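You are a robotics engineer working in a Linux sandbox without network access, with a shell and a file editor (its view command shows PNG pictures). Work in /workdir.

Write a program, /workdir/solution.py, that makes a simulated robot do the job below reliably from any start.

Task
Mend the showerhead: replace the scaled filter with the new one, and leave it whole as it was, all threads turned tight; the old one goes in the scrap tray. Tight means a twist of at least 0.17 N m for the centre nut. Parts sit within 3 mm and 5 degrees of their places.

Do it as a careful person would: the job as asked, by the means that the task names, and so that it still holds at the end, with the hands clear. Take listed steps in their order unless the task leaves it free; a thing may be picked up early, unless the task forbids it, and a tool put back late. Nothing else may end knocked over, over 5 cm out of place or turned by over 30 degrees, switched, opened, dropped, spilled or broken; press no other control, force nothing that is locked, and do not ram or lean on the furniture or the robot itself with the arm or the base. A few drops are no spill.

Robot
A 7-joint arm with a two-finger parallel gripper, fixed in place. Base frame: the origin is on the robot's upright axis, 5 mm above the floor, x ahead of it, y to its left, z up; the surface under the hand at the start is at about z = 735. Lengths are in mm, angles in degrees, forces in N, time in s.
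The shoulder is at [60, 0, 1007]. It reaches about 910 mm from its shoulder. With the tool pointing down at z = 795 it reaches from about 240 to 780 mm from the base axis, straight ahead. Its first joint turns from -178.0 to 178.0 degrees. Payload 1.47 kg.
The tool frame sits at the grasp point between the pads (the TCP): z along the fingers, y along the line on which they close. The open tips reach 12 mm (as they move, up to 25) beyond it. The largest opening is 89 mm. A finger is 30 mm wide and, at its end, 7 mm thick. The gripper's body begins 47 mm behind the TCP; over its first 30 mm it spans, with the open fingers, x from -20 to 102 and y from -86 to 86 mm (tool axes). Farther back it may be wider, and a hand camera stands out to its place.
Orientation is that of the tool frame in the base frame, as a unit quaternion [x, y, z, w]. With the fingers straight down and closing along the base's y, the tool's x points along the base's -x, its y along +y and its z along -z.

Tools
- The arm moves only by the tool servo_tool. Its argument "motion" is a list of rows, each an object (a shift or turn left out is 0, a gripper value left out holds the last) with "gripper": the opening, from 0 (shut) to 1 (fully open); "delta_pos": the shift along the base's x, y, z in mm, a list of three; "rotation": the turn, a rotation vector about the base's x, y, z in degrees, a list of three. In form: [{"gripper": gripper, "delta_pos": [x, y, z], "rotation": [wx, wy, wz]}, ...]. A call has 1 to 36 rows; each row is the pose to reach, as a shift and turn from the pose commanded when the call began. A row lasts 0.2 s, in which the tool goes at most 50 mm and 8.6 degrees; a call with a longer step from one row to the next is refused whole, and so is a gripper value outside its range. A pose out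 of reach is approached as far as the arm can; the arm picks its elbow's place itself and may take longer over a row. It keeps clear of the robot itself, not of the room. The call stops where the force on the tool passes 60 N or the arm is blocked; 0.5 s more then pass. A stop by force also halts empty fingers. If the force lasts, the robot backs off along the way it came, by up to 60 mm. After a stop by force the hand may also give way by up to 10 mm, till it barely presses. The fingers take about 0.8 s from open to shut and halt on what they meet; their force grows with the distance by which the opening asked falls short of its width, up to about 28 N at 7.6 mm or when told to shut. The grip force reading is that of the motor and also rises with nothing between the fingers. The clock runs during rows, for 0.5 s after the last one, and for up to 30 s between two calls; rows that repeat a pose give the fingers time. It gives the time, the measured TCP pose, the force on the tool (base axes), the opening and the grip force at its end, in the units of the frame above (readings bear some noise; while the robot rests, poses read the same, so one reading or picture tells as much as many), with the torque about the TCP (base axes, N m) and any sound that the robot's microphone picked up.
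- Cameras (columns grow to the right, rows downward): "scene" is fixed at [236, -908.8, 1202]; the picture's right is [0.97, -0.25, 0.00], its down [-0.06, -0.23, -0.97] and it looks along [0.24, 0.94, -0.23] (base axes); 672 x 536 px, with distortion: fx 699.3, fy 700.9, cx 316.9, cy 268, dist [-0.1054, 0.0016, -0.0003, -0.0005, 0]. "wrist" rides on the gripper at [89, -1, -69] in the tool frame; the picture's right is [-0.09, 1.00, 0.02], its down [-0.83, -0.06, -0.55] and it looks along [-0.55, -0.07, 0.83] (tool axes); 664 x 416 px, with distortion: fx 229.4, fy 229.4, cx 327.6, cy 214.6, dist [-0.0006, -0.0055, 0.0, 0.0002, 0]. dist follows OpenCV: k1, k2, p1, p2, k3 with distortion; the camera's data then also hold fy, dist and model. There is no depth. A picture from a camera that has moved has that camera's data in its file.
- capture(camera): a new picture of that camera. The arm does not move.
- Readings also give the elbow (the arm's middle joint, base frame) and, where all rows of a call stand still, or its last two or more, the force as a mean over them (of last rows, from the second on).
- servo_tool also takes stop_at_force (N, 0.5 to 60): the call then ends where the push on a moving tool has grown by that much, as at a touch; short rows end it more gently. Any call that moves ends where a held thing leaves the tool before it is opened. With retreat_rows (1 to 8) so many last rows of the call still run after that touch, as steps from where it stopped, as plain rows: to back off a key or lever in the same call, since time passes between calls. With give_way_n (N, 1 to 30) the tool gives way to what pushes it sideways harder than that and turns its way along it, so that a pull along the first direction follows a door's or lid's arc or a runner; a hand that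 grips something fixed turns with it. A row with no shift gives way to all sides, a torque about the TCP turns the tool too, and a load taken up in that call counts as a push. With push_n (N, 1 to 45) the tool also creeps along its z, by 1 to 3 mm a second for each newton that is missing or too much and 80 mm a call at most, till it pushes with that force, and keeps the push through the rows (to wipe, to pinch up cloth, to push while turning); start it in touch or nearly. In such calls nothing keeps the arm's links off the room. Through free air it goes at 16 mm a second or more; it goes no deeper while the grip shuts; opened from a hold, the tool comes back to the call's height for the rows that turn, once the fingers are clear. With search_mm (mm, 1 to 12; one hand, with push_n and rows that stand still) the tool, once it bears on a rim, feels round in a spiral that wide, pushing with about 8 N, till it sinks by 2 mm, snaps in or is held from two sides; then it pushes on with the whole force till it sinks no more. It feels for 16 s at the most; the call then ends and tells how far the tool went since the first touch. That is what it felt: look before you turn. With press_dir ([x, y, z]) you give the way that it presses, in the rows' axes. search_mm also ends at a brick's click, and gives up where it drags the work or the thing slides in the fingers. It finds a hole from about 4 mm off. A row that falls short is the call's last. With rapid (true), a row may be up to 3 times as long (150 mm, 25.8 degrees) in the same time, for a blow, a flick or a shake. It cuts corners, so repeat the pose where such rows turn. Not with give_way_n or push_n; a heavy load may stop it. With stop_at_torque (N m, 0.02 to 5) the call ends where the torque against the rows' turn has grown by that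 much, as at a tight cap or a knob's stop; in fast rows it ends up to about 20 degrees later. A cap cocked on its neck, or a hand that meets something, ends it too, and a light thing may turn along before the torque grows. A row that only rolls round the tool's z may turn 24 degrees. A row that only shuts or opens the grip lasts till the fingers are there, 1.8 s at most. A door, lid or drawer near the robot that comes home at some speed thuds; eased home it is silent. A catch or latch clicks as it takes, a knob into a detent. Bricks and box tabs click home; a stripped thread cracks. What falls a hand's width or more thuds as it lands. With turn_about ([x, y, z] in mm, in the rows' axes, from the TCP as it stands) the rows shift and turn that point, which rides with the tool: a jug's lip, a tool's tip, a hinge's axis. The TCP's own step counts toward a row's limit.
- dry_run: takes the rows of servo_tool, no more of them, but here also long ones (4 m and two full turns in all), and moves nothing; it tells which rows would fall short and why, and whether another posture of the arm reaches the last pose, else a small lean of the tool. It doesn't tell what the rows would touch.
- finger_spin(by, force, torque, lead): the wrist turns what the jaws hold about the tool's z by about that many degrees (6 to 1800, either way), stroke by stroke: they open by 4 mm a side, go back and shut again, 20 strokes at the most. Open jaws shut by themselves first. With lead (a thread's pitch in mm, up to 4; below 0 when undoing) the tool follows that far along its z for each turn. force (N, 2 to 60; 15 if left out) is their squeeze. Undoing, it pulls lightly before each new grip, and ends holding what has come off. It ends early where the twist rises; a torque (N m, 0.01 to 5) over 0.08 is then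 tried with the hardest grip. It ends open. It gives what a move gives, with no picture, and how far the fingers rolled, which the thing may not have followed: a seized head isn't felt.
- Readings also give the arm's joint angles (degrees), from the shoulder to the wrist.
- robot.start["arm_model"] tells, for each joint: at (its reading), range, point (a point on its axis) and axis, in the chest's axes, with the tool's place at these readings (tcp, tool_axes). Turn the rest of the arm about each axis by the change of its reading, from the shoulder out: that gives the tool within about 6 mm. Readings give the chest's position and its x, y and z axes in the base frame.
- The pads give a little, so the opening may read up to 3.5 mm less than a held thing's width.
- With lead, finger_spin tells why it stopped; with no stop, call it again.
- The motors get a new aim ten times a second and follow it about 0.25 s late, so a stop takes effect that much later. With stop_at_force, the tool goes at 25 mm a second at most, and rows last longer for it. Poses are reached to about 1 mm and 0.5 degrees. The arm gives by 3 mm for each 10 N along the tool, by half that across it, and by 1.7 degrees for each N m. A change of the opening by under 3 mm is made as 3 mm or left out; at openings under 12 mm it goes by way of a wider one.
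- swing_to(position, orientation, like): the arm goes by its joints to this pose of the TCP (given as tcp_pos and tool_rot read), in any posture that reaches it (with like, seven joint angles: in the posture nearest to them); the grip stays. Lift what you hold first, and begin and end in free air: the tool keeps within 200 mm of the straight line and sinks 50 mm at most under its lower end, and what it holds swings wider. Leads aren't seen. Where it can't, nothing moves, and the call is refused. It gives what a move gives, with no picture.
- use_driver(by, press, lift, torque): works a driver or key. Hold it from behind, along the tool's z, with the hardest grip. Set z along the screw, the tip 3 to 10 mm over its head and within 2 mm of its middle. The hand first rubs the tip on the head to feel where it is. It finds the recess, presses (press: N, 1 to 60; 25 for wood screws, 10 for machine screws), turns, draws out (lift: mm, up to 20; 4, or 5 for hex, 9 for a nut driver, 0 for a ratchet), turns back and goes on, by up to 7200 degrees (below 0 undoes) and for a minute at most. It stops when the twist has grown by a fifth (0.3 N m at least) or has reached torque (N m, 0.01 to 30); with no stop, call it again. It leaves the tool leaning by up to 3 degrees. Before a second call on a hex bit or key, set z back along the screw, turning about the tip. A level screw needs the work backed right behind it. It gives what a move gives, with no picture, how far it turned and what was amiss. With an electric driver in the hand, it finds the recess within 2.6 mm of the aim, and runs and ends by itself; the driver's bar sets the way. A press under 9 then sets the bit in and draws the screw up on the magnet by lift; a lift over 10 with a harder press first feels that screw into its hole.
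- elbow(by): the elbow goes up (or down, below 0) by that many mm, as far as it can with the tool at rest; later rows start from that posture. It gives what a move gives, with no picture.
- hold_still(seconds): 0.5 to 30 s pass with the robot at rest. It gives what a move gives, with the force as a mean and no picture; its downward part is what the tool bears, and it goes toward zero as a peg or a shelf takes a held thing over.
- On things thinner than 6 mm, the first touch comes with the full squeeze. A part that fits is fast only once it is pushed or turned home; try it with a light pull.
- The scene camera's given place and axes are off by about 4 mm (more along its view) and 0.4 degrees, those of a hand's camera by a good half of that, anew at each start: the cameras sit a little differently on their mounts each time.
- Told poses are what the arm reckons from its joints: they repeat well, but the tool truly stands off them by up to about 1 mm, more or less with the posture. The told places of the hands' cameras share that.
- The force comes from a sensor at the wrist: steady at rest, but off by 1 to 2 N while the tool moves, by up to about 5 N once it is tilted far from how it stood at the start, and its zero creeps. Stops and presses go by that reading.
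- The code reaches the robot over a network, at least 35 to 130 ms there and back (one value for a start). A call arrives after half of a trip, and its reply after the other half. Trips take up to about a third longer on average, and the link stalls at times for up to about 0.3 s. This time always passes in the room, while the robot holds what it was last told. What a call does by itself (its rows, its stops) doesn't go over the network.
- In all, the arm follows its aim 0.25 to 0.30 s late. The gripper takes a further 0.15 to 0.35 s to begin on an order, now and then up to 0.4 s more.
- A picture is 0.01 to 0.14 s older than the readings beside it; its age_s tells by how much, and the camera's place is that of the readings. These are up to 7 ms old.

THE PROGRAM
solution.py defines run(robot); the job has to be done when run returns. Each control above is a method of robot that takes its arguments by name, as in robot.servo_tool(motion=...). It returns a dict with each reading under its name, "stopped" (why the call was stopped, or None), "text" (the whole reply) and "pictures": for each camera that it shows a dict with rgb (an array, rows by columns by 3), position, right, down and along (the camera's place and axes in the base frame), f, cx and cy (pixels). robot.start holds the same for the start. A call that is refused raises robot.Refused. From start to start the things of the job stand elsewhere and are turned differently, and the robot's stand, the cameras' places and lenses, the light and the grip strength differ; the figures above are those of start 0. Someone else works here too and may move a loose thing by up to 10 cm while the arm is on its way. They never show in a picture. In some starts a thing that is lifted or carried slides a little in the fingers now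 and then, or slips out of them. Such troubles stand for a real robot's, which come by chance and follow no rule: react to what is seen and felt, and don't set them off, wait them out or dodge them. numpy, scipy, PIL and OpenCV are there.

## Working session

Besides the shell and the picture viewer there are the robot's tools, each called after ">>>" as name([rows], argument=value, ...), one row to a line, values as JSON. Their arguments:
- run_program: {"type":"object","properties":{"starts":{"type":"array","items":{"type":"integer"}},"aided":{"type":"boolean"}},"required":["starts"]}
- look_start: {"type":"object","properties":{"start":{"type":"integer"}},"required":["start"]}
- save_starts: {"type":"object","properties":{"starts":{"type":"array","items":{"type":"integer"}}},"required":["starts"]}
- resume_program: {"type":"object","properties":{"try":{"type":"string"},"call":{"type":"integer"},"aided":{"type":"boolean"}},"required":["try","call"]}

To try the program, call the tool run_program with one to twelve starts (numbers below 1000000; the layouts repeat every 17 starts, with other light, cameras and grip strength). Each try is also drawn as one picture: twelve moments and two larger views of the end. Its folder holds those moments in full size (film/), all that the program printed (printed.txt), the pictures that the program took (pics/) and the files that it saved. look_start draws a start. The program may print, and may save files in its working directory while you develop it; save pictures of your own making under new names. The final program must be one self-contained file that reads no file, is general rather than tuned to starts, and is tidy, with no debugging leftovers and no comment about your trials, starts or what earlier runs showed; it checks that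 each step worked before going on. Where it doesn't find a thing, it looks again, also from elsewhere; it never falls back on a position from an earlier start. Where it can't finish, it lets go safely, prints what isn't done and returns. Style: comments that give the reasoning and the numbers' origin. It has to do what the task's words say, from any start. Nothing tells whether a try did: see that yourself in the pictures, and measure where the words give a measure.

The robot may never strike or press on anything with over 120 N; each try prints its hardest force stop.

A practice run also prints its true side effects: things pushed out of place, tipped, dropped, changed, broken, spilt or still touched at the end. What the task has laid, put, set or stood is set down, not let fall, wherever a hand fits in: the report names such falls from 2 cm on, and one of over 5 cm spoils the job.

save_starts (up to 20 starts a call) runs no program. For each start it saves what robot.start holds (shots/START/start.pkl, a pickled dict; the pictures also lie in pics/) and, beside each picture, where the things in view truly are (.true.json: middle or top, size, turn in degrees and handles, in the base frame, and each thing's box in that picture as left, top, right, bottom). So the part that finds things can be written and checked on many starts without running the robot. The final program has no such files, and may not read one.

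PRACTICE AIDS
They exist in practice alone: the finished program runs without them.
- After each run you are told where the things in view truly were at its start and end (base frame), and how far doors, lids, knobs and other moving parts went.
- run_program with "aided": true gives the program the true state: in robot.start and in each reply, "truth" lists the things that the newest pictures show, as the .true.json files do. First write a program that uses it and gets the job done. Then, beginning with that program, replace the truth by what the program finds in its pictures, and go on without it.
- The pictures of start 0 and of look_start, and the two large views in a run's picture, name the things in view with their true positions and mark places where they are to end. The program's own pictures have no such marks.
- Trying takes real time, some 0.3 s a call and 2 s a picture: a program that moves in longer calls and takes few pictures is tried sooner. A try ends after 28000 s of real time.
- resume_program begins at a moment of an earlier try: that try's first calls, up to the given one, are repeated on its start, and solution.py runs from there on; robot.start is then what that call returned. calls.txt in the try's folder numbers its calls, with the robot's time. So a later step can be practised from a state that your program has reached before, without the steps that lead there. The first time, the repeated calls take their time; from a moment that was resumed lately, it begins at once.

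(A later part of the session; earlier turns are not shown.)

```bash
cd /workdir && cat src/c_parts.py
```

```text
# ---------------------------------------------------------------- the parts

@dataclass(eq=False)
class Part:
    """A round part. Its sizes are those of the middling head, until that has been measured."""
    name: str
    radius: float
    height: float
    depth: float                # how far under its top the fingertips take it
    seat: float                 # its top on the stud, above the spray face's top
    warmth: tuple               # the range of log(red / blue) on its top
    edges: tuple                # radii of the circles that show on its top
    dots: tuple = ()            # radii of its rings of nozzles
    place: np.ndarray = None    # the middle of its top; None while it is carried
    turned: float = 0.0         # how far it is turned from how it first stood

    @property
    def opening(self):
        """The opening that leaves 8 a side."""
        return 2 * self.radius + 16

    def grip_pose(self, place, heading, lean):
        return tips_at(place - self.depth * UP, 2 * self.radius, heading, lean)

    def resize(self, scale):
        for name in ("radius", "height", "depth", "seat", "edges", "dots"):
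            setattr(self, name, np.multiply(getattr(self, name), scale))


def head_parts():
    return (Part("centre nut", 12.6, 14.5, 12.0, 14.5, (-0.25, 0.25), (11.4,)),
            Part("spray face", 28.0, 28.0, 15.0, 0.0, (-0.3, 0.35), (27.6,), (22.55, 17.0)),
            Part("spreader disc", 22.4, 8.7, 7.3, -4.3, (-3.0, -0.35), (21.8, 4.4)),
            Part("scaled filter", 20.3, 27.1, 12.0, -13.0, (0.25, 3.0), (19.8, 4.3)),
            Part("new filter", 20.3, 27.1, 12.0, -13.0, (-0.35, 0.2), (20.0, 17.4, 7.6, 4.3)))


def marks(view, grid, cell):
    """What the view shows on a level grid: edges, dark dots, log(red / blue), and where it sees at all.

    An edge is a complex number with twice the angle of its normal, so its sign doesn't count.
    """
    pixel = np.linalg.norm(grid.mean(axis=(0, 1)) - view.eye) / view.picture["f"]
    blur = max(0.7 * pixel / cell, 0.7)
    patch = view.sample(grid)
    shown = view.sample(grid, view.hand_mask().astype(np.float32)) == 0
    patch[np.isnan(patch)] = np.median(view.log)
    smooth = cv2.GaussianBlur(patch, (0, 0), blur)
    along_x, along_y = np.gradient(smooth * (4 * blur), axis=(0, 1))        # scaled to the step's height
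    edges = ((along_x + 1j * along_y) ** 2).mean(axis=2)
    edges /= np.sqrt(np.abs(edges)) + 1e-6
    light = patch.mean(axis=2)
    # Nozzles are 2.6 across. Closing fills them in, but leaves the chrome's broad reflections.
    light = cv2.GaussianBlur(light, (0, 0), 0.5 / cell)
    size = int(2.6 / cell) * 2 + 1
    dots = cv2.morphologyEx(light, cv2.MORPH_BLACKHAT, cv2.getStructuringElement(cv2.MORPH_ELLIPSE, (size, size)))
    shown = ndimage.binary_erosion(shown, iterations=int(2 * blur) + 1, border_value=1)
    return edges * shown, dots * shown, smooth[..., 0] - smooth[..., 2], shown


def ring_scores(part, edges, dots, cell, scale):
    """For each grid point, from 0 to 1, how fully the part's circles show round it."""
    steps = plane((0, 0), (int(scale * part.radius / cell) + 3) * cell, cell, 0)
    offset = steps[..., 0] + 1j * steps[..., 1]
    width = max(0.5, 0.6 * cell)

    def rings(radii):
        # A wide circle tells more than a small one, but not in proportion.
        weight = sum(np.exp(-0.5 * ((np.abs(offset) - scale * r) / width) ** 2) / np.sqrt(r) for r in radii)
        return weight / weight.sum()

    def match(image, kernel):
        return cv2.filter2D(image.astype(np.float32), -1, kernel.astype(np.float32), borderType=cv2.BORDER_CONSTANT)

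    edges = edges / (np.abs(edges) + 0.12)          # a step of 12 % counts half
    kernel = rings(part.edges) * np.exp(2j * np.angle(offset))
    score = match(edges.real, kernel.real) + match(edges.imag, kernel.imag)
    if len(part.dots):
        between = [np.mean(part.dots), part.dots[0] + 2.8]
        score = 0.4 * score + 1.5 * match(dots / (dots + 0.15), rings(part.dots) - rings(between))
    return score


def spot(views, grey, part, middle, half, tops, allowed=None):
    """Where the views agree on the part's top, at one of the given heights. Gives score and place."""
    cell, best = 1.5, (0.0, None)
    across = int(1.3 * part.radius / cell)
    for top in tops:
        grid = plane(middle, half, cell, top)
        total = count = 0
        for view in views:
            edges, dots, warmth, shown = marks(view, grid, cell)
            warmth = ndimage.uniform_filter(warmth, across) - (grey[0] - grey[2])
            shown = ndimage.minimum_filter(shown, across)
            # A cell of slack each way allows for the error of the camera's mount.
            score = ndimage.maximum_filter(ring_scores(part, edges, dots, cell, 1.0), 3)
            total = total + score * shown * (warmth > part.warmth[0]) * (warmth < part.warmth[1])
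            count = count + shown
        score = ndimage.uniform_filter(total / (count + 0.1 * len(views)), 3) * (allowed(grid) if allowed else 1)
        peak = np.unravel_index(score.argmax(), score.shape)
        if score[peak] > best[0]:
            best = (score[peak], grid[peak])
    return best


def fit_top(view, part, guess, reach, sizes=(1.0,)):
    """Fit the part's top within reach of guess, at its height. Gives middle, seeming size and score."""
    cell = 0.4
    grid = plane(guess, reach + max(sizes) * part.radius + 4, cell, guess[2])
    edges, dots, _, _ = marks(view, grid, cell)
    near = np.linalg.norm(grid - guess, axis=2) <= reach
    scores = np.array([ring_scores(part, edges, dots, cell, size) * near for size in sizes])
    which, *peak = np.unravel_index(scores.argmax(), scores.shape)
    middle, size = grid[tuple(peak)].copy(), sizes[which]
    # Refine on spokes: where each one crosses each circle, weighted by how clearly it does.
    spokes, slide = unit(np.arange(0, 360, 2.0)).T, np.arange(-1.6, 1.61, 0.1)
    dotted = len(part.dots) > 0         # reflections shift the chrome's edge, but not its nozzles
    for tolerance in (0.8, 0.5, 0.3, 0.3):
        rows, misses, weights = [], [], []
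        for radius in part.dots if dotted else part.edges:
            points = middle[:2] + spokes[:, None] * (size * radius + slide)[:, None]
            index = np.moveaxis(points - grid[0, 0, :2], -1, 0) / cell
            profile = ndimage.map_coordinates(dots if dotted else edges, index, order=3)
            if not dotted:
                profile = (profile * (spokes @ [1, -1j])[:, None] ** 2).real
            height, miss = np.maximum(profile.max(axis=1), 0), slide[profile.argmax(axis=1)]
            clear = height ** 2 / (height ** 2 + np.percentile(height, 70 if dotted else 40) ** 2 + 0.03 ** 2)
            rows.append(np.column_stack([spokes, np.full(len(spokes), radius * (len(sizes) > 1))]))
            misses.append(miss)
            weights.append(np.sqrt(radius * clear) / (1 + (miss / tolerance) ** 2))
        weights = np.concatenate(weights)
        change = np.linalg.lstsq(np.vstack(rows) * weights[:, None], np.concatenate(misses) * weights, rcond=1e-3)[0]
        middle[:2] += change[:2]
        size += change[2]
    return middle, size, float(scores.max())


def slid(part, top, before, after):
    """How far the held part has moved in the fingers since the view before, which had its top at top.

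    The camera rides with the fingers, so the part should still fill the very same pixels.
    """
    cell, reach = 0.2, 20
    grid = plane(top, 0.66 * part.radius + reach * cell, cell, top[2])
    was, now = [before.sample(grid, view.log.mean(axis=2)) for view in (before, after)]
    was, now = [cv2.GaussianBlur(patch, (0, 0), 2) - cv2.GaussianBlur(patch, (0, 0), 8) for patch in (was, now)]
    match = cv2.matchTemplate(now, was[reach:-reach, reach:-reach], cv2.TM_CCOEFF_NORMED)
    return cell * distance(np.unravel_index(match.argmax(), match.shape), (reach, reach))


def calibrate(sightings, radius, height=None):
    """Find the camera's mount and the spray face's middle and scale from (view, middle, size) sightings.

    An error of the mount turns with the hand while the face stays put, which tells them apart.
    Only the camera's place along the tool needs the face's height, as felt.
    """
    rim = np.column_stack([unit(np.arange(0, 360, 60.0)).T, np.zeros(6)]) * radius
    seen = [view.project(middle + size * rim) for view, middle, size in sightings]

    def misses(unknown):
        pixels = []
        for (view, _, _), target in zip(sightings, seen):
            view.remount(unknown[:6])
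            pixels.append((view.project(unknown[6:9] + unknown[9] * rim) - target).ravel() / 0.8)
        felt = [] if height is None else [(unknown[8] - height) / 0.1]
        return np.concatenate([*pixels, unknown[:3] / 2.5, unknown[3:6] / 0.25, felt])     # the mount's stated spread

    before = [view.mount for view, _, _ in sightings]
    fit = least_squares(misses, [0] * 6 + [*sightings[-1][1], 1.0], loss="soft_l1", f_scale=2.0)
    for (view, _, _), mount in zip(sightings, before):
        view.remount(mount)
    return fit.x[:6], fit.x[6:9], fit.x[9]
```

```bash
cd /workdir && sed -n 1,330p src/d_job.py
```

```text
# ---------------------------------------------------------------- the job

LOOKOUT_HEIGHT = 1180.0     # clears the tallest thing even where a swing sinks by 50
LEAN_COST = 12.0            # a degree of lean, in units of crowding: upright grips are the surest
SWIVEL_COST = 3.0           # a degree of the elbow's swivel, likewise
PITCH = 1.0                 # the stud is M6
PULL = 3.0                  # a rise by this pulls on a fast nut with about 5 N
FIRM = 0.23                 # the twist asked for, and a third more
TIGHT = 0.32                # the twist aimed at, which is well within what the pads can give
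ATTEMPTS = 6


def lookout(angle, span=510.0, roll=0.0, lean=0.0):
    return np.array([*(SHOULDER[:2] + span * unit(angle)), LOOKOUT_HEIGHT, angle + roll, lean])


class Job:
    def __init__(self, robot):
        self.arm = Arm(robot)
        self.parts = self.nut, self.face, self.disc, self.scaled, self.new = head_parts()
        self.views, self.grey, self.room = [], None, None
        self.stud = self.handle = None          # the stud's axis at the spray face's top; the handle's direction
        self.held = self.in_hand = None         # the part in the fingers; its top's middle in the tool frame
        self.as_gripped = None                  # where that top was when it was gripped, and the view of it
        self.shunned = []                       # places that have proved bad for setting things down

    def steps(self):
        return [("look over the table", self.survey),
                ("measure the head", self.measure_head),
                ("take off the centre nut", self.take_off_nut),
                ("take off the spray face", lambda: self.move(self.face, self.park)),
                ("take off the spreader disc", lambda: self.move(self.disc, self.park)),
                ("scrap the scaled filter", lambda: self.move(self.scaled, self.scrap, self.scrap_place)),
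                ("fit the new filter", lambda: self.move(self.new, self.fit, self.seat)),
                ("refit the spreader disc", lambda: self.move(self.disc, self.fit, self.seat)),
                ("refit the spray face", lambda: self.move(self.face, self.fit, self.seat)),
                ("screw the centre nut tight", lambda: self.move(self.nut, self.screw_on, self.seat))]

    def seat(self, part):
        return self.stud + part.seat * UP

    def scrap_place(self, part):
        return np.append(self.room.tray[0], self.room.table + TRAY_FLOOR + part.height)

    def over_stud(self, part, gap):
        return self.stud + (STUD_TOP - FACE_TOP + gap + part.height) * UP

    def held_top(self):
        return self.arm.tcp + self.arm.tool.apply(self.in_hand)

    # ------------------------------------------------------------ looking round

    def look_from(self, lookouts):
        views = []
        for pose in lookouts:
            self.arm.circle_to(pose)
            views.append(self.arm.look())
        return views

    def look_again(self):
        """Fresh views from high up, from other places than those of the first survey."""
        angle = bearing(self.stud)
        if self.room:
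            self.travel(lookout(angle), WIDEST)
        views = self.look_from([lookout(angle + by, 660, lean=25) for by in (-30, -15, 0, 15, 30)]
                               + [lookout(angle + by) for by in (25, -25, 0)])
        self.arm.swing_to(lookout(angle))
        return views

    def survey(self):
        """Find the head, the new filter and the tray, and map all else that stands there."""
        arm = self.arm
        angle = bearing(arm.pose)
        if not arm.go(lookout(angle, min(distance(arm.pose), 540), arm.pose[3] - angle), grip=WIDEST):
            raise Trouble("the arm can't rise")
        arm.swing_to(lookout(angle))
        angles = np.arange(-60, 61, 20) * (1 if angle < 0 else -1)
        self.views = self.look_from([lookout(angle, 610, lean=15) for angle in angles])
        self.grey = table_grey(self.views)
        rig = find_rig(self.views, self.grey)
        if not rig:
            self.views += self.look_from([lookout(angle) for angle in -1.4 * angles])
            rig = find_rig(self.views, self.grey)
        if not rig:
            raise Trouble("the showerhead is not to be seen")
        # Views from either side, along the table, give the heights of things.
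        angle = bearing(rig[0])
        self.views += self.look_from([lookout(angle + by, roll=-115 * np.sign(by))
                                      for by in (-10, -28, -46, 10, 28, 46)])
        arm.circle_to(lookout(angle))
        middle, self.handle = find_rig(self.views, self.grey) or rig
        self.set_stud(np.append(middle, TABLE_GUESS + FACE_TOP), self.parts[:4])
        for look in (lambda: self.views, self.look_again):
            views = look()
            tray = find_tray(views, self.grey, middle, 480, TABLE_GUESS)
            score, self.new.place = spot(views, self.grey, self.new, middle, 450,
                                         TABLE_GUESS + self.new.height + np.array([-8, 8]))
            if tray and score > 0.3:
                self.room = Room(arm, self.views, self.grey, TABLE_GUESS, self.stud, self.handle, tray, self.parts)
                return self.choose_swivel()
        raise Trouble(f"the {'new filter' if tray else 'scrap tray'} is not to be seen")

    def choose_swivel(self):
        """Work with the elbow up, unless something tall between robot and work is better passed by its side."""
        arm, costs = self.arm, {}
        stops = [(part, part.place) for part in self.parts] + [(self.scaled, self.scrap_place(self.scaled))]
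        for arm.swivel in (0.0, -65.0, 65.0):
            grips = [[self.room.grip_heading(*stop, lean, 0)[0] for lean in LEANS] for stop in stops]
            strokes = [self.room.sweep(self.nut, lean)[0] for lean in LEANS]
            worst = (np.vstack([grips, strokes]) + LEAN_COST * np.abs(LEANS)).min(axis=1).max()
            costs[arm.swivel] = worst + SWIVEL_COST * abs(arm.swivel)
        arm.swivel = min(costs, key=costs.get)
        arm.swing_to(lookout(bearing(self.stud)))

    def set_stud(self, stud, parts_on_it):
        self.stud = stud
        for part in parts_on_it:
            part.place = self.seat(part)

    def sight_face(self, rolls, lift, reach):
        """Sightings of the spray face, each from the lowest clear pose near a roll and at least lift over it."""
        sightings = []
        for roll in rolls:
            choices = [(by, lean, rise) for by in (0, -20, 20) for lean in LEANS for rise in range(0, 100, 15)]
            poses = [pose_holding([0, 0, lift], self.stud + rise * UP, bearing(self.stud) + roll + by, lean)
                     for by, lean, rise in choices]
            crowding = self.room.crowding(poses, hand_balls(WIDEST))
            best = np.argmin(crowding + np.abs(choices) @ [0.5, 3, 1])
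            if crowding[best] < MARGIN ** 2:
                self.travel(poses[best], WIDEST)
                view = self.arm.look()
                middle, size, score = fit_top(view, self.face, self.stud, reach, np.arange(0.82, 1.2, 0.025))
                if score > 0.28:
                    sightings.append((view, middle, size))
        return sightings

    def measure_head(self):
        """Find the stud by sight and its height by touch, well enough to take the nut."""
        arm, nut = self.arm, self.nut
        sightings = self.sight_face((-60, 0, 60), 125, 30)
        if sightings:
            self.stud = np.median([middle for _, middle, _ in sightings], axis=0)
        sightings += self.sight_face((120, 40, -40, -120), 70, 25)
        if len(sightings) < 2:
            raise Trouble("the spray face can't be made out")
        self.set_stud(calibrate(sightings, self.face.radius)[1], self.parts[:4])
        nut_top, face_top = self.touch_head(0, nut.seat + 12, nut.seat - 12), None
        if nut_top:
            self.stud[2] = nut_top - nut.height
            face_top = self.touch_head(2 * nut.radius + 12, nut.seat + 5, -6)      # astride the nut
        if not face_top or nut_top - face_top < 0.8 * nut.height:
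            raise Trouble("the head doesn't feel as it looks")
        arm.mount, stud, scale = calibrate(sightings, self.face.radius, face_top)
        for part in self.parts:
            part.resize(scale)
        self.set_stud(stud, self.parts[:4])
        table = face_top - scale * FACE_TOP
        nut.place[2], self.new.place[2] = nut_top, table + self.new.height
        for view in self.views:
            view.remount(arm.mount)
        self.room = Room(arm, self.views, self.grey, table, stud, self.handle, self.room.tray, self.parts)

    def touch_head(self, opening, start, end):
        """The height at which the fingertips meet the head, between start and end over the face. Else None."""
        arm = self.arm
        lean, low, high = self.nut_stroke()
        level = tips_at(self.stud, opening, (low + high) / 2, lean)
        self.travel(raised(level, start + 8), opening)
        touched = arm.feel(raised(level, end), force=3, step=1)
        height = self.stud[2] + arm.tcp[2] - level[2]
        arm.go(raised(level, start + 8))
        return height if touched else None

    def sighted(self, part, place, reach, least=0.35):
        """Where the part's top shows, within reach of place and at that height. Else None."""
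        middle, _, score = fit_top(self.arm.look(), part, place, reach)
        return middle if score > least else None

    def search(self, part, misses):
        """Look for a part that isn't where it was: round that place at first, then from high up."""
        room = self.room
        tops = room.table + part.height + np.array([0, BOARD_TOP])

        def allowed(grid):
            others = [other.place for other in self.parts if other is not part]
            clear = np.all([distance(grid, place) > 12 for place in misses + others], axis=0)
            return clear & (room.at(ndimage.minimum_filter(room.heights, 5), grid) <= BOARD_TOP)

        for look, half in ((lambda: self.look_round(part.place), 200), (self.look_again, 470)):
            score, place = spot(look(), self.grey, part, part.place, half, tops, allowed)
            if score > 0.2:
                return place
        raise Trouble(f"the {part.name} is not to be seen")

    def look_round(self, place):
        """Three views of the table for some 15 cm round the place."""
        views, angle = [], bearing(place)
        over = SHOULDER[:2] + min(distance(place), 640) * unit(angle)
        for roll in (-110, 0, 110):
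            poses = raised(np.array([*over, self.room.table, angle + roll, 0]), np.arange(170, 430, 20))
            crowding = self.room.crowding(poses, self.balls(WIDEST))
            if crowding.min() < MARGIN ** 2:
                self.travel(poses[crowding.argmin()], None if self.held else WIDEST)
                views.append(self.arm.look())
        return views or [self.arm.look()]

    # ------------------------------------------------------------ carrying

    def balls(self, opening):
        """Balls that enclose the whole hand and what it holds."""
        balls = [hand_balls(opening), finger_balls(opening)]
        if self.held:
            rim = [(*(self.held.radius * unit(angle)), -self.held.height) for angle in range(0, 360, 60)]
            foot = self.in_hand + self.arm.tool.inv().apply(rim + [(0, 0, -self.held.height)])
            balls.append(np.column_stack([foot, np.zeros(len(foot))]))
        return np.vstack(balls)

    def travel(self, pose, opening=None):
        arm = self.arm
        if opening is not None and abs(opening - arm.opening) > 3:
            arm.grip(opening)
        arrived = arm.go(*self.room.way(arm.pose, pose, self.balls(arm.opening)))
        self.check_held()
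        if not arrived:
            arm.go(raised(arm.pose, 30))
            self.room.caution += 70
            self.shunned.append(pose[:3])
            raise Mishap("the arm was stopped on its way")

    def check_held(self):
        """The fingers shut on nothing once a part has left them."""
        part = self.held
        if part and self.arm.opening < 2 * part.radius - 6:
            part.place, self.held = np.append(self.held_top()[:2], self.room.table + part.height), None
            if distance(part.place, self.stud) < 10:
                part.place = self.seat(part)
            self.arm.go(raised(self.arm.pose, 30))
            raise Mishap(f"the {part.name} slipped out of the fingers")

    def move(self, part, put, goal=None):
        """Take the part and put it; after a mishap, set it down and begin anew."""
        for attempt in range(ATTEMPTS):
            try:
                if attempt and self.held:
                    self.park(part)
                if not self.held:
                    self.take(part, goal)
                return put(part)
            except Mishap as mishap:
                print(f"Trying again: {mishap}.")
        raise Trouble(f"{ATTEMPTS} attempts with the {part.name} failed")

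    def choose_grip(self, part, goal):
        """The grip pose that is clearest both here and at the goal. The lean stays while a part is held."""
        liked = bearing(self.stud) + part.turned
        choices = []
        for lean in LEANS:
            onward, arrival = self.room.grip_heading(part, goal(part), lean, bearing(self.stud)) if goal else (0, None)
            cost, heading = self.room.grip_heading(part, part.place, lean, arrival + part.turned if goal else liked)
            choices.append((cost + onward + LEAN_COST * abs(lean), heading, lean))
        cost, heading, lean = min(choices)
        if cost > 1e5:
            raise Trouble(f"the {part.name} is out of reach")
        return part.grip_pose(part.place, heading, lean)

    def approach(self, part, goal):
        """Come over the part and see it from there, since it may have been moved. Gives the grip pose."""
        misses = []
        for _ in range(8):
            pose = self.choose_grip(part, goal)
            self.travel(hover(pose), part.opening)
            seen = self.sighted(part, part.place, 18)
            if seen is None:
                misses.append(part.place)
                part.place = self.search(part, misses)
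                continue
            off, part.place = distance(seen, part.place), seen
            if off < 3:
                return part.grip_pose(seen, *pose[3:])
        raise Trouble(f"the {part.name} is not to be found")

    def take(self, part, goal):
        arm = self.arm
        pose = self.approach(part, goal)
        arm.go(raised(pose, part.depth + 8))
        if not arm.feel(pose, force=5, step=3):
            arm.grip(0)
            if abs(arm.opening - 2 * part.radius) < 3:
                self.as_gripped = (part.place, arm.look())
                return self.lift(part)
            arm.grip(part.opening)
        arm.go(hover(pose))
        raise Mishap(f"the fingers didn't get a proper hold of the {part.name}")

    def lift(self, part):
        """Lift the gripped part straight up, off the stud if it is on it."""
        arm, top = self.arm, part.place
        self.held, self.in_hand, part.place = part, arm.tool.inv().apply(top - arm.tcp), None
        self.in_hand[1] = 0         # the fingers have centred it
        part.turned -= arm.pose[3]
        rise = self.over_stud(part, MARGIN)[2] - top[2] if distance(top, self.stud) < 10 else 25
        arm.go(raised(arm.pose, rise), step=8)
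        self.check_held()

    def release(self, part):
        arm = self.arm
        part.place, self.held = self.held_top(), None
        part.turned += arm.pose[3]
        arm.grip(part.opening - 4)
        arm.go(hover(arm.pose))

    def set_down(self, part, place, heading):
        """Lower the held part until it stands, and let go. Tells whether it did stand at that height."""
        arm = self.arm
        pose = pose_holding(self.in_hand, place, heading, arm.pose[4])
        self.travel(raised(pose, 35))
        touched = arm.feel(raised(pose, 6), step=4) or arm.feel(raised(pose, -8), force=3)
        self.check_held()
        if touched and arm.tcp[2] - pose[2] < 10:
            self.release(part)
            return True
        arm.go(raised(pose, 35))
        return False

    def park(self, part):
        for _ in range(3):
            place, heading = self.room.parking_place(part, self.arm.pose[4], self.arm.pose[3], self.shunned)
            if self.set_down(part, place, heading):
                part.place[2] = place[2]
                seen = self.sighted(part, part.place, 18)
```

```bash
cd /workdir && sed -n 331,700p src/d_job.py; cat dev/hook.py; cat dev/data.py dev/ed.py dev/build.sh
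```

```text
                if seen is None:
                    raise Mishap(f"the {part.name} doesn't stand where it was put")
                part.place = seen
                return
            self.shunned.append(place)
        raise Trouble(f"the {part.name} can't be set down")

    def scrap(self, part):
        """Stand the part in the tray, after a look whether that is still where it was."""
        room, lean = self.room, self.arm.pose[4]
        for _ in range(3):
            cost, heading = room.grip_heading(part, self.scrap_place(part), lean, self.arm.pose[3])
            if cost > 1e5:
                raise Mishap("the scrap tray is out of reach with this grip")
            self.travel(pose_holding(self.in_hand, self.scrap_place(part) + 60 * UP, heading, lean))
            tray = find_tray([self.arm.look()], self.grey, room.tray[0], 200, room.table)
            if tray and distance(tray[0], room.tray[0]) < 15:
                if not self.set_down(part, self.scrap_place(part), heading):
                    raise Mishap(f"the {part.name} didn't reach the tray's floor")
                if self.sighted(part, part.place, 25, least=0.25) is None:
                    raise Mishap(f"the {part.name} doesn't show in the tray")
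                return
            if not tray:
                self.park(part)
                tray = find_tray(self.look_again(), self.grey, self.stud, 480, room.table)
            if not tray:
                raise Trouble("the scrap tray is not to be seen")
            room.place_tray(tray)
            if not self.held:
                break
        raise Mishap("the scrap tray was moved")

    # ------------------------------------------------------------ work at the stud

    def steered(self, top):
        """The next pose on the held part's way to top. The arm settles up to 1 off, so aim by what it reads."""
        return self.arm.pose + np.append((top - self.held_top()) * [0.7, 0.7, 1], [0, 0])

    def line_up(self, part, heading):
        """Bring the held part to just over the stud's end."""
        arm = self.arm
        self.travel(pose_holding(self.in_hand, self.over_stud(part, MARGIN), heading, arm.pose[4]))
        if part is not self.nut and slid(part, *self.as_gripped, arm.look()) > 0.7:     # the holes have 1.3 of play
            raise Mishap(f"the {part.name} has slid in the fingers")
        for gap in (12, 8, 4):
            arm.go(self.steered(self.over_stud(part, gap)))

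    def back_off(self, part, why):
        self.check_held()
        self.arm.go(raised(self.arm.pose, self.over_stud(part, MARGIN)[2] - self.held_top()[2]), step=8)
        raise Mishap(why)

    def fit(self, part):
        """Slide the held part down the stud onto its seat."""
        arm, aim, snags = self.arm, self.seat(part), 0
        self.line_up(part, self.room.grip_heading(part, aim, arm.pose[4], -part.turned)[1])
        while True:
            before = self.held_top()[2] - aim[2]
            touched = arm.feel(self.steered(aim + max(before - 8, -4) * UP), step=2 if before > 12 else 1)
            self.check_held()
            left = self.held_top()[2] - aim[2]
            if left < (1.5 if touched else -3):
                break
            if touched and before - left < 1:
                snags += 1
                if snags > 2:
                    self.back_off(part, f"the {part.name} sticks {left:.0f} mm over its seat")
                arm.go(arm.pose, arm.pose, push_n=6, search_mm=3, press_dir=[0, 0, -1])
                aim[:2] = self.held_top()[:2]
        self.release(part)
        part.place = self.seat(part)
        seen = self.sighted(part, part.place, 6)
        if seen is None or distance(seen, self.stud) > 2.5:
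            raise Mishap(f"the {part.name} doesn't sit in its place")

    def nut_stroke(self):
        """The lean and the two end headings with which the nut is best turned."""
        strokes = [(self.room.sweep(self.nut, lean), lean) for lean in LEANS]
        (_, low, high), lean = min(strokes, key=lambda stroke: stroke[0][0] + LEAN_COST * abs(stroke[1]))
        return lean, low, high

    def nut_pose(self, heading, lean):
        return self.nut.grip_pose(self.nut.place, heading, lean)

    def regrip_nut(self, heading, lean):
        """Let the nut go, turn back to the heading and take it again. Gives the force read while clear of it."""
        arm = self.arm
        arm.grip(self.nut.opening - 4)
        arm.roll_to(self.nut_pose(heading, lean))
        idle = arm.upward_force()
        arm.grip(0)
        if abs(arm.opening - 2 * self.nut.radius) > 4:
            arm.grip(self.nut.opening)
            arm.go(hover(arm.pose))
            raise Mishap("the centre nut is not on the stud")
        return idle

    def thread_holds(self, pose, idle):
        """Pull up from the pose: a nut in its thread holds back, a free one comes along."""
        self.arm.go(raised(pose, PULL))
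        holds = self.arm.upward_force() < idle - 2
        if holds:
            self.arm.go(pose)
        return holds

    def unscrew(self):
        """Undo the nut stroke by stroke, rising with it, and lift it off."""
        arm, nut = self.arm, self.nut
        lean, low, high = self.nut_stroke()
        self.travel(raised(self.nut_pose(low, lean), 25), nut.opening - 4)
        if arm.feel(self.nut_pose(low, lean), step=3):
            raise Trouble("the fingers don't get down beside the centre nut")
        for _ in range(int(12 * 360 / (high - low))):          # the stud has room for 8 turns
            idle = self.regrip_nut(low, lean)
            arm.roll_to(self.nut_pose(high, lean))
            nut.place[2] = min(nut.place[2] + PITCH * (high - low) / 360, self.over_stud(nut, 0)[2])
            if not self.thread_holds(self.nut_pose(high, lean), idle):
                nut.place[2] += PULL
                return self.lift(nut)
        raise Trouble("the centre nut doesn't come off")

    def take_off_nut(self):
        """With the nut gone all nozzles show, and the camera can be calibrated to a few tenths."""
        self.unscrew()
        self.move(self.nut, self.park)
        sightings = self.sight_face((-90, 90), 115, 8) + self.sight_face((120, 60, 0, -60, -120), 50, 8)
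        if len(sightings) < 2:
            raise Trouble("the spray face can't be made out")
        self.arm.mount, stud, scale = calibrate(sightings, self.face.radius, self.stud[2])
        for part in self.parts:
            part.resize(scale)
        self.set_stud(stud, self.parts[1:4])
        self.room.table = stud[2] - scale * (stud[2] - self.room.table)
        for part in (self.nut, self.new):
            part.place[2] = self.room.table + part.height

    def screw_on(self, nut):
        """Start the held nut on its thread, turn it tight, and feel that it is down on the face."""
        arm = self.arm
        lean = arm.pose[4]
        _, low, high = self.room.sweep(nut, lean)
        self.line_up(nut, high)
        idle = arm.upward_force()
        if not arm.feel(self.steered(self.over_stud(nut, -6)), step=1):
            self.back_off(nut, "the centre nut missed the stud")
        top = self.held_top()
        turn = [pose_holding(self.in_hand, top, heading, lean) for heading in np.arange(high, low - 1, -5)]
        arm.go(*turn, push_n=3, press_dir=[0, 0, -1])
        if not self.thread_holds(raised(arm.pose, 3 * GIVE), idle):
            self.back_off(nut, "the centre nut didn't catch its thread")
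        self.release(nut)
        nut.place[:2] = self.stud[:2]
        twist = self.tighten()
        arm.grip(nut.opening)
        arm.go(raised(arm.pose, 30))
        top = self.touch_head(0, nut.seat + 10, nut.seat - 4)
        if not top:
            raise Mishap("the centre nut is not on the stud")
        nut.place[2] = top
        if top > self.seat(nut)[2] + 1.5:
            self.unscrew()
            raise Mishap("the centre nut jammed before it was down")
        print(f"The centre nut is down on the face and tight at {twist:.2f} N m.")

    def tighten(self):
        """Run the nut down until it resists, then turn in small steps. Gives the twist reached."""
        arm, nut = self.arm, self.nut
        lean, low, high = self.nut_stroke()
        self.travel(raised(self.nut_pose(high, lean), 25))
        arm.feel(self.nut_pose(high, lean), step=3)
        firm, bears = [], False
        for _ in range(int(12 * 360 / (high - low))):
            self.regrip_nut(high, lean)
            nut.place[2] = max(nut.place[2] - PITCH * (high - low) / 360, self.seat(nut)[2])
            # The twist grows by 0.016 a degree once the nut bears, and a stop comes some 10 degrees late.
            if not bears and arm.roll_to(self.nut_pose(low, lean), turn=8, stop_at_torque=0.1):
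                bears = arm.twist > 0.08
                continue
            for heading in np.arange(arm.pose[3] - 3, low - 4, -3):
                arm.go(self.nut_pose(heading, lean))
                firm += [arm.twist] * (arm.twist > FIRM)
                # Readings chatter, so three must agree. Slick pads may slide before the twist aimed at.
                if len(firm) >= 3 and min(firm[-3:]) > TIGHT or len(firm) > 12:
                    return np.median(firm[-3:])
            bears = bool(firm)
        raise Trouble("the centre nut doesn't get tight")

    def leave(self):
        """End with nothing in the fingers and the hand well over the work."""
        arm = self.arm
        try:
            if self.held:
                self.park(self.held)
        except Trouble:
            if self.held:
                arm.feel(raised(arm.pose, self.room.table - arm.pose[2]), step=3)
        arm.grip(min(arm.opening + 14, WIDEST))
        poses = raised(arm.pose, np.arange(0, 130, 10))
        arm.go(poses[max(reachable(poses, arm.swivel, 10).sum() - 1, 0)])


def run(robot):
    job = Job(robot)
    steps = job.steps()
    try:
        while steps:
            steps[0][1]()
            steps.pop(0)
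        print("The showerhead is mended.")
    except (Trouble, robot.Refused) as trouble:
        print(f"Stopped: {trouble}. Not done: {', '.join(name for name, _ in steps)}.")
    job.leave()


# ---------------- dev hook
import pickle as _pk, builtins as _b, sys as _sys, traceback as _tb
_LOG=open('log.txt','w'); _CALLS=open('mycalls.txt','w')
def log(*a):
    _b.print(*a,file=_LOG,flush=True); _b.print('#',*a,file=_CALLS,flush=True)
def print(*a): log('PRINT',*a); _b.print(*a)
np.set_printoptions(precision=2,suppress=True,linewidth=200,legacy='1.25')
def _stack(n=2):
    f=_sys._getframe(n); st=[]
    while f and f.f_code.co_name!='run': st.append(f.f_code.co_name); f=f.f_back
    return [s for s in st if s not in('_send','go','<lambda>','f','w','keep','look')]
class Spy:
    def __init__(s,r):
        s.r=r; s.start=r.start; s.Refused=r.Refused; s.truth={}; s.last=r.start; s.pics=[]; s.n=0; s.j=np.zeros(7); s.dev=0; s.tw=[]; s.F=0; s.upd(r.start)
        for c in ('scene','wrist'):
            if c in r.start.get('pictures',{}): s.keep(r.start,c)
    def upd(s,r):
        for t in r.get('truth',[]) or []: s.truth[t['name']]=t
    def keep(s,r,c):
        p=dict(r['pictures'][c]); p['rgb']=None; st=_stack()
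        s.pics.append(dict(tag='/'.join(st[::-1]),cam=c,pic=p,truth=dict(s.truth),state={k:v for k,v in s.last.items() if k not in('pictures','truth')}))
    def save(s): _pk.dump(s.pics,open('shots.pkl','wb'))
    def __getattr__(s,n):
        def f(**k):
            r=getattr(s.r,n)(**k); s.upd(r); s.n+=1
            if 'tcp_pos' in r:
                s.last=r; s.j=np.maximum(s.j,np.abs(r['joint angles'])*(s.n>40)); s.F=max(s.F,np.linalg.norm(r['contact_force']))
                x=Rotation.from_quat(r['tool_rot']).apply([1,0,0]); p=np.array([*r['tcp_pos'],direction(x),np.degrees(np.arcsin(x[2]))])
                if s.n>40: s.dev=max(s.dev,np.linalg.norm(arm_points(p[None],_JOB.arm.swivel)[0,-1]-r['elbow']))
                if _stack()[:1]==['tighten']: s.tw.append(r['torque'][2])
                ex=[l for l in r['text'].split('\n') if l.split(':')[0] not in('t','tcp_pos','tool_rot','contact_force','torque','opening','gripper_force','joint angles','elbow','chest position','chest axes',"joints allow a turn about the tool's z of",'stops so far') and 'as was asked' not in l and 'amount asked' not in l]
                fr=_sys._getframe(1).f_locals; cmd=fr['rows'][-1] if 'rows' in fr else None
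                _b.print(s.n,n[:4],'/'.join(_stack()[:2]),r['t'],'' if cmd is None else (cmd.round(1),(r['tcp_pos']-cmd[:3]).round(1)).__repr__().replace('array','').replace(' ',''),'F',r['contact_force'],'Tz',r['torque'][2],'o',r['opening'],'j3',r['joint angles'][2],*[e[:110] for e in ex],file=_CALLS,flush=True)
            if n=='capture': s.keep(r,k['camera'])
            return r
        return f
def _wrap(owner,name,fmt):
    g=owner[name] if isinstance(owner,dict) else getattr(owner,name)
    def w(*a,**k):
        r=g(*a,**k); log(name,*fmt(r,*a)); return r
    owner.__setitem__(name,w) if isinstance(owner,dict) else setattr(owner,name,w)
def _true(part):
    t=_SPY.truth.get({'new filter':'filter'}.get(part.name,part.name))
    return '' if not t else 'true %s tilt %s yaw %s'%([*t['centre'][:2],t['foot_top_z'][1]],t['tilt'],t['yaw'])
_wrap(globals(),'fit_top',lambda r,v,p,g,*a:('pic%d'%(len(_SPY.pics)-1),'/'.join(_stack()[:2]),p.name,r[0],'off',(r[0]-g)[:2],'k %.3f s %.2f'%r[1:],_true(p)))
_wrap(globals(),'calibrate',lambda r,*a:r)
_wrap(globals(),'spot',lambda r,v,g,p,*a:(p.name,r,_true(p)))
_wrap(globals(),'find_tray',lambda r,*a:(r,))
_wrap(globals(),'find_rig',lambda r,*a:(r,))
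_wrap(Job,'choose_swivel',lambda r,j:(j.arm.swivel,))
_wrap(Job,'touch_head',lambda r,j,*a:(r,j.nut_stroke()))
_wrap(Job,'choose_grip',lambda r,j,p,*a:(p.name,r,'roll %.0f'%(r[3]-bearing(r))))
_wrap(Job,'release',lambda r,j,p:(p.name,p.place,'over table %.2f'%(p.place[2]-p.height-j.room.table),'over seat',p.place-j.seat(p),'in hand',j.in_hand,'t',j.arm.reading['t']))
_wrap(globals(),'slid',lambda r,p,*a:(p.name,r))
_init=Job.__init__
def _i(s,r): global _JOB; _JOB=s; _init(s,r)
Job.__init__=_i
_run=run
def run(robot):
    global _SPY
    _SPY=Spy(robot)
    try: _run(_SPY)
    except Exception: log(_tb.format_exc()); raise
    finally:
        _SPY.save(); log('SUM calls',_SPY.n,'t',_SPY.last['t'],'j',_SPY.j[[0,2,4,6]].round(),'swivel %.0f elbow %.0f F %.0f'%(_JOB.arm.swivel,_SPY.dev,_SPY.F),'tw',len(_SPY.tw),_SPY.tw[-7:])
        if _JOB.room: np.savez_compressed('room.npz',h=_JOB.room.heights,o=_JOB.room.grid[0,0])
import glob,pickle,cv2,numpy as np,sys
sys.path.insert(0,'/workdir/dev')
from mont import mont
from cam import proj
def load(d,tags=None):
    S=pickle.load(open(d+'/shots.pkl','rb')); F=sorted(glob.glob(d+'/pics/*.png'),key=lambda f:(int(f.split('/')[-1].split('_')[0]),f))
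    assert len(F)>=len(S),(len(F),len(S))
    out=[]
    for s,f in zip(S,F):
        s['file']=f
        if tags is None or s['tag'].startswith(tags):
            s['pic']['rgb']=cv2.imread(f)[...,::-1].copy(); out.append(s)
    return out
def runs(*pats): return [d for p in pats for d in sorted(glob.glob('/workdir/runs/'+p+'*'),key=lambda d:(d.split('_start')[0],int(d.split('_start')[1])))]
def sub(f,a,b):
    s=open(f).read(); assert s.count(a)==1,(f,a,s.count(a)); open(f,'w').write(s.replace(a,b))
def between(f,a,b,new):
    s=open(f).read(); i=s.index(a); j=s.index(b,i); open(f,'w').write(s[:i]+new+s[j:])
A,B,C,D,H='src/a_base.py','src/b_room.py','src/c_parts.py','src/d_job.py','dev/hook.py'
#!/bin/sh
# dev/build.sh [final | extra dev files]
cd /workdir
if [ "$1" = final ]; then cat src/*.py > solution.py; else cat src/*.py dev/hook.py "$@" > solution.py; fi
python3 -m py_compile solution.py && rm -rf __pycache__ && wc -l solution.py
```

>>> run_program(starts=[100,101,102,103,104,105,106,107,108,109,110,111], aided=false)

```text
start 100: the program ran to its end; ended at 835 s after 519 calls; force stops 0; side effects: none; picture: runs/022_start100/film.png
truly, at the start (base frame, mm): filter middle [558.0, 357.0, 754.0], turned 154.0 degrees; spray face middle [533.0, 244.0, 803.0], turned -91.0 degrees; centre nut middle [533.0, 244.0, 825.0], turned 120.0 degrees; scrap top [664.0, -25.0, 745.0], turned -87.0 degrees
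truly, at the end (base frame, mm): spray face middle [533.0, 245.0, 803.0], turned -91.0 degrees; centre nut middle [533.0, 244.0, 824.0], turned 5.0 degrees; scaled filter middle [663.0, -22.0, 758.0], turned -90.0 degrees; scrap top [664.0, -25.0, 745.0], turned -87.0 degrees; leaflet middle [774.0, 356.0, 884.0], turned -93.0 degrees; scrap tray middle [664.0, -25.0, 753.0], turned -87.0 degrees
The centre nut is down on the face and tight at 0.39 N m.
The showerhead is mended.

start 101: the program ran to its end; ended at 828 s after 534 calls; force stops 0; side effects: none; picture: runs/022_start101/film.png
truly, at the start (base frame, mm): filter middle [596.0, 446.0, 758.0], turned 101.0 degrees; spray face middle [507.0, 442.0, 805.0], turned -79.0 degrees; centre nut middle [507.0, 442.0, 825.0], turned -79.0 degrees; scrap top [667.0, 220.0, 749.0], turned -88.0 degrees; shower gel bottle middle [434.0, 223.0, 837.0], turned 77.0 degrees; scrap tray middle [667.0, 220.0, 757.0], turned -88.0 degrees
truly, at the end (base frame, mm): spray face middle [507.0, 442.0, 805.0], turned -78.0 degrees; centre nut middle [507.0, 442.0, 825.0], turned 119.0 degrees; scaled filter middle [671.0, 223.0, 762.0], turned -79.0 degrees; scrap top [667.0, 220.0, 749.0], turned -88.0 degrees; shower gel bottle middle [434.0, 223.0, 837.0], turned 77.0 degrees; leaflet middle [754.0, 561.0, 886.0], turned -91.0 degrees; scrap tray middle [667.0, 220.0, 757.0], turned -88.0 degrees
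The centre nut is down on the face and tight at 0.44 N m.
The showerhead is mended.

start 102: the program ran to its end; ended at 620 s after 423 calls; force stops 6, the hardest at 77 N; side effects: none; picture: runs/022_start102/film.png
truly, at the start (base frame, mm): filter middle [464.0, 285.0, 749.0], turned -76.0 degrees; spray face middle [568.0, 317.0, 800.0], turned -80.0 degrees; centre nut middle [568.0, 317.0, 822.0], turned 40.0 degrees; scrap top [733.0, 103.0, 739.0], turned -93.0 degrees; brown bottle middle [438.0, 124.0, 796.0], turned 144.0 degrees; tumbler middle [531.0, -9.0, 781.0], turned 117.0 degrees
truly, at the end (base frame, mm): spray face middle [569.0, 316.0, 800.0], turned -80.0 degrees; centre nut middle [568.0, 317.0, 828.0], turned 173.0 degrees; scaled filter middle [732.0, 102.0, 753.0], turned -79.0 degrees; scrap top [733.0, 103.0, 739.0], turned -93.0 degrees; brown bottle middle [438.0, 124.0, 796.0], turned 144.0 degrees; leaflet middle [803.0, 439.0, 876.0], turned -83.0 degrees; scrap tray middle [733.0, 103.0, 747.0], turned -93.0 degrees; tumbler middle [531.0, -9.0, 781.0], turned 117.0 degrees
Trying again: the centre nut didn't catch its thread.
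Trying again: the arm was stopped on its way.
Trying again: the arm was stopped on its way.
Trying again: the arm was stopped on its way.
Trying again: the centre nut slipped out of the fingers.
Trying again: the arm was stopped on its way.
Stopped: 6 attempts with the centre nut failed. Not done: screw the centre nut tight.

start 103: the program ran to its end; ended at 857 s after 531 calls; force stops 0; side effects: none; picture: runs/022_start103/film.png
truly, at the start (base frame, mm): filter middle [507.0, 559.0, 764.0], turned 5.0 degrees; spray face middle [539.0, 399.0, 815.0], turned -89.0 degrees; centre nut middle [539.0, 399.0, 837.0], turned 92.0 degrees; scrap top [662.0, 137.0, 754.0], turned -78.0 degrees
truly, at the end (base frame, mm): spray face middle [539.0, 399.0, 815.0], turned -88.0 degrees; centre nut middle [539.0, 399.0, 837.0], turned 135.0 degrees; scaled filter middle [662.0, 140.0, 768.0], turned -89.0 degrees; scrap top [662.0, 137.0, 754.0], turned -78.0 degrees; scrap tray middle [662.0, 137.0, 762.0], turned -78.0 degrees; leaflet middle [879.0, 314.0, 886.0], turned -81.0 degrees; cream cleaner middle [434.0, 17.0, 857.0], turned 16.0 degrees
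The centre nut is down on the face and tight at 0.38 N m.
The showerhead is mended.

start 104: the program ran to its end; ended at 105 s after 69 calls; force stops 0; side effects: none; picture: runs/022_start104/film.png
truly, at the start (base frame, mm): filter middle [478.0, 154.0, 759.0], turned 61.0 degrees; spray face middle [599.0, 147.0, 808.0], turned -98.0 degrees; centre nut middle [599.0, 147.0, 829.0], turned -166.0 degrees; scrap top [711.0, -109.0, 749.0], turned -109.0 degrees; toilet roll middle [409.0, -83.0, 794.0], turned 19.0 degrees; scrap tray middle [711.0, -109.0, 757.0], turned -109.0 degrees
truly, at the end (base frame, mm): filter middle [478.0, 154.0, 759.0], turned 61.0 degrees; spray face middle [599.0, 147.0, 808.0], turned -98.0 degrees; centre nut middle [599.0, 147.0, 829.0], turned -166.0 degrees; scrap top [711.0, -109.0, 749.0], turned -109.0 degrees; shower gel bottle middle [685.0, 307.0, 838.0], turned -124.0 degrees
Stopped: the scrap tray is not to be seen. Not done: look over the table, measure the head, take off the centre nut, take off the spray face, take off the spreader disc, scrap the scaled filter, fit the new filter, refit the spreader disc, refit the spray face, screw the centre nut tight.

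start 105: the program ran to its end; ended at 742 s after 471 calls; force stops 0; side effects: none; picture: runs/022_start105/film.png
truly, at the start (base frame, mm): filter middle [489.0, 339.0, 750.0], turned -103.0 degrees; spray face middle [579.0, 278.0, 798.0], turned -97.0 degrees; centre nut middle [579.0, 278.0, 819.0], turned 171.0 degrees; scrap top [684.0, 15.0, 741.0], turned -102.0 degrees
truly, at the end (base frame, mm): spray face middle [578.0, 277.0, 798.0], turned -97.0 degrees; centre nut middle [579.0, 278.0, 819.0], turned 32.0 degrees; scaled filter middle [688.0, 13.0, 754.0], turned -97.0 degrees; scrap top [684.0, 15.0, 741.0], turned -102.0 degrees; tumbler middle [354.0, 236.0, 783.0], turned -60.0 degrees; leaflet middle [863.0, 114.0, 863.0], turned -100.0 degrees; scrap tray middle [684.0, 15.0, 750.0], turned -102.0 degrees
The centre nut is down on the face and tight at 0.38 N m.
The showerhead is mended.

start 106: the program ran to its end; ended at 771 s after 509 calls; force stops 0; side effects: none; picture: runs/022_start106/film.png
truly, at the start (base frame, mm): filter middle [631.0, 300.0, 755.0], turned 66.0 degrees; spray face middle [526.0, 32.0, 805.0], turned -90.0 degrees; centre nut middle [526.0, 32.0, 828.0], turned -45.0 degrees; scrap top [648.0, -238.0, 745.0], turned -80.0 degrees; shower gel bottle middle [416.0, 126.0, 833.0], turned -35.0 degrees
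truly, at the end (base frame, mm): spray face middle [526.0, 32.0, 805.0], turned -90.0 degrees; centre nut middle [526.0, 32.0, 827.0], turned 18.0 degrees; scaled filter middle [649.0, -238.0, 759.0], turned -90.0 degrees; scrap top [648.0, -238.0, 745.0], turned -80.0 degrees; shower gel bottle middle [416.0, 126.0, 833.0], turned -35.0 degrees; cream cleaner middle [377.0, -138.0, 848.0], turned -37.0 degrees; leaflet middle [850.0, 34.0, 876.0], turned -91.0 degrees; scrap tray middle [648.0, -238.0, 753.0], turned -80.0 degrees
The centre nut is down on the face and tight at 0.41 N m.
The showerhead is mended.

start 107: the program ran to its end; ended at 853 s after 529 calls; force stops 0; side effects: none; picture: runs/022_start107/film.png
truly, at the start (base frame, mm): filter middle [491.0, 596.0, 761.0], turned 42.0 degrees; spray face middle [541.0, 388.0, 812.0], turned -75.0 degrees; centre nut middle [541.0, 388.0, 836.0], turned -94.0 degrees; scrap top [746.0, 150.0, 751.0], turned -80.0 degrees; shower gel bottle middle [371.0, 377.0, 839.0], turned 114.0 degrees
truly, at the end (base frame, mm): spray face middle [541.0, 388.0, 812.0], turned -75.0 degrees; centre nut middle [541.0, 388.0, 834.0], turned 162.0 degrees; scaled filter middle [740.0, 153.0, 765.0], turned -75.0 degrees; scrap top [746.0, 150.0, 751.0], turned -80.0 degrees; shower gel bottle middle [371.0, 377.0, 839.0], turned 114.0 degrees; leaflet middle [792.0, 566.0, 873.0], turned -72.0 degrees; scrap tray middle [746.0, 150.0, 759.0], turned -80.0 degrees
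The centre nut is down on the face and tight at 0.40 N m.
The showerhead is mended.

start 108: the program ran to its end; ended at 849 s after 537 calls; force stops 0; side effects: none; picture: runs/022_start108/film.png
truly, at the start (base frame, mm): filter middle [687.0, -298.0, 748.0], turned 24.0 degrees; spray face middle [508.0, -358.0, 798.0], turned -139.0 degrees; centre nut middle [508.0, -358.0, 821.0], turned 175.0 degrees; scrap top [407.0, -648.0, 739.0], turned -134.0 degrees; spray bottle middle [306.0, -321.0, 870.0], turned 1.0 degrees; tumbler middle [190.0, -591.0, 781.0], turned 55.0 degrees
truly, at the end (base frame, mm): filter middle [687.0, -298.0, 748.0], turned 24.0 degrees; spreader disc middle [514.0, -171.0, 739.0], turned -139.0 degrees; spray face middle [586.0, -244.0, 749.0], turned -139.0 degrees; centre nut middle [442.0, -262.0, 742.0], turned -75.0 degrees; scaled filter middle [514.0, -243.0, 748.0], turned -77.0 degrees; scrap top [407.0, -648.0, 739.0], turned -134.0 degrees; spray bottle middle [306.0, -321.0, 870.0], turned 1.0 degrees
Trying again: the scrap tray was moved.
Trying again: the scrap tray was moved.
Trying again: the scrap tray was moved.
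Trying again: the scrap tray was moved.
Trying again: the scrap tray was moved.
Trying again: the scrap tray was moved.
Stopped: 6 attempts with the scaled filter failed. Not done: scrap the scaled filter, fit the new filter, refit the spreader disc, refit the spray face, screw the centre nut tight.

start 109: the program ran to its end; ended at 753 s after 468 calls; force stops 0; side effects: none; picture: runs/022_start109/film.png
truly, at the start (base frame, mm): filter middle [476.0, 479.0, 752.0], turned -162.0 degrees; spray face middle [581.0, 363.0, 799.0], turned -82.0 degrees; centre nut middle [581.0, 363.0, 821.0], turned -116.0 degrees; scrap top [739.0, 118.0, 743.0], turned -70.0 degrees
truly, at the end (base frame, mm): spray face middle [582.0, 363.0, 799.0], turned -83.0 degrees; centre nut middle [581.0, 363.0, 820.0], turned 5.0 degrees; scaled filter middle [740.0, 122.0, 756.0], turned -82.0 degrees; scrap top [739.0, 118.0, 743.0], turned -70.0 degrees; shower gel bottle middle [480.0, 145.0, 832.0], turned -123.0 degrees; leaflet middle [787.0, 519.0, 877.0], turned -97.0 degrees; scrap tray middle [739.0, 118.0, 751.0], turned -70.0 degrees
The centre nut is down on the face and tight at 0.41 N m.
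The showerhead is mended.

start 110: the program ran to its end; ended at 620 s after 395 calls; force stops 0; side effects: none; picture: runs/022_start110/film.png
truly, at the start (base frame, mm): filter middle [490.0, 219.0, 748.0], turned 131.0 degrees; spray face middle [593.0, 90.0, 797.0], turned -93.0 degrees; centre nut middle [593.0, 90.0, 819.0], turned -169.0 degrees; scrap top [705.0, -170.0, 739.0], turned -107.0 degrees; emptied perforated bin middle [566.0, 469.0, 915.0], turned -72.0 degrees
truly, at the end (base frame, mm): filter middle [594.0, 91.0, 785.0], turned 131.0 degrees; spreader disc middle [594.0, 90.0, 802.0], turned -93.0 degrees; spray face middle [600.0, 173.0, 754.0], turned -81.0 degrees; centre nut middle [491.0, 132.0, 742.0], turned -75.0 degrees; scaled filter middle [700.0, -166.0, 752.0], turned -93.0 degrees; scrap top [705.0, -170.0, 739.0], turned -107.0 degrees
Trying again: the fingers didn't get a proper hold of the spreader disc.
Trying again: the spray face slipped out of the fingers.
Stopped: the spray face is not to be seen. Not done: refit the spray face, screw the centre nut tight.

start 111: the program ran to its end; ended at 171 s after 102 calls; force stops 7, the hardest at 77 N; side effects: none; picture: runs/022_start111/film.png
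truly, at the start (base frame, mm): filter middle [332.0, 577.0, 748.0], turned -81.0 degrees; spray face middle [471.0, 471.0, 798.0], turned -77.0 degrees; centre nut middle [471.0, 471.0, 822.0], turned -6.0 degrees; scrap top [670.0, 242.0, 738.0], turned -86.0 degrees; toilet roll middle [300.0, 324.0, 783.0], turned 149.0 degrees; tumbler middle [456.0, 212.0, 780.0], turned -2.0 degrees
truly, at the end (base frame, mm): filter middle [332.0, 577.0, 748.0], turned -81.0 degrees; spray face middle [471.0, 471.0, 798.0], turned -76.0 degrees; centre nut middle [471.0, 471.0, 823.0], turned 172.0 degrees; scrap top [670.0, 242.0, 738.0], turned -86.0 degrees; toilet roll middle [300.0, 324.0, 783.0], turned 149.0 degrees; tumbler middle [456.0, 212.0, 780.0], turned -2.0 degrees; leaflet middle [792.0, 497.0, 868.0], turned -72.0 degrees; scrap tray middle [670.0, 242.0, 746.0], turned -86.0 degrees
Trying again: the arm was stopped on its way.
Trying again: the arm was stopped on its way.
Trying again: the arm was stopped on its way.
Trying again: the arm was stopped on its way.
Trying again: the arm was stopped on its way.
Trying again: the arm was stopped on its way.
Stopped: 6 attempts with the centre nut failed. Not done: take off the centre nut, take off the spray face, take off the spreader disc, scrap the scaled filter, fit the new filter, refit the spreader disc, refit the spray face, screw the centre nut tight.
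```

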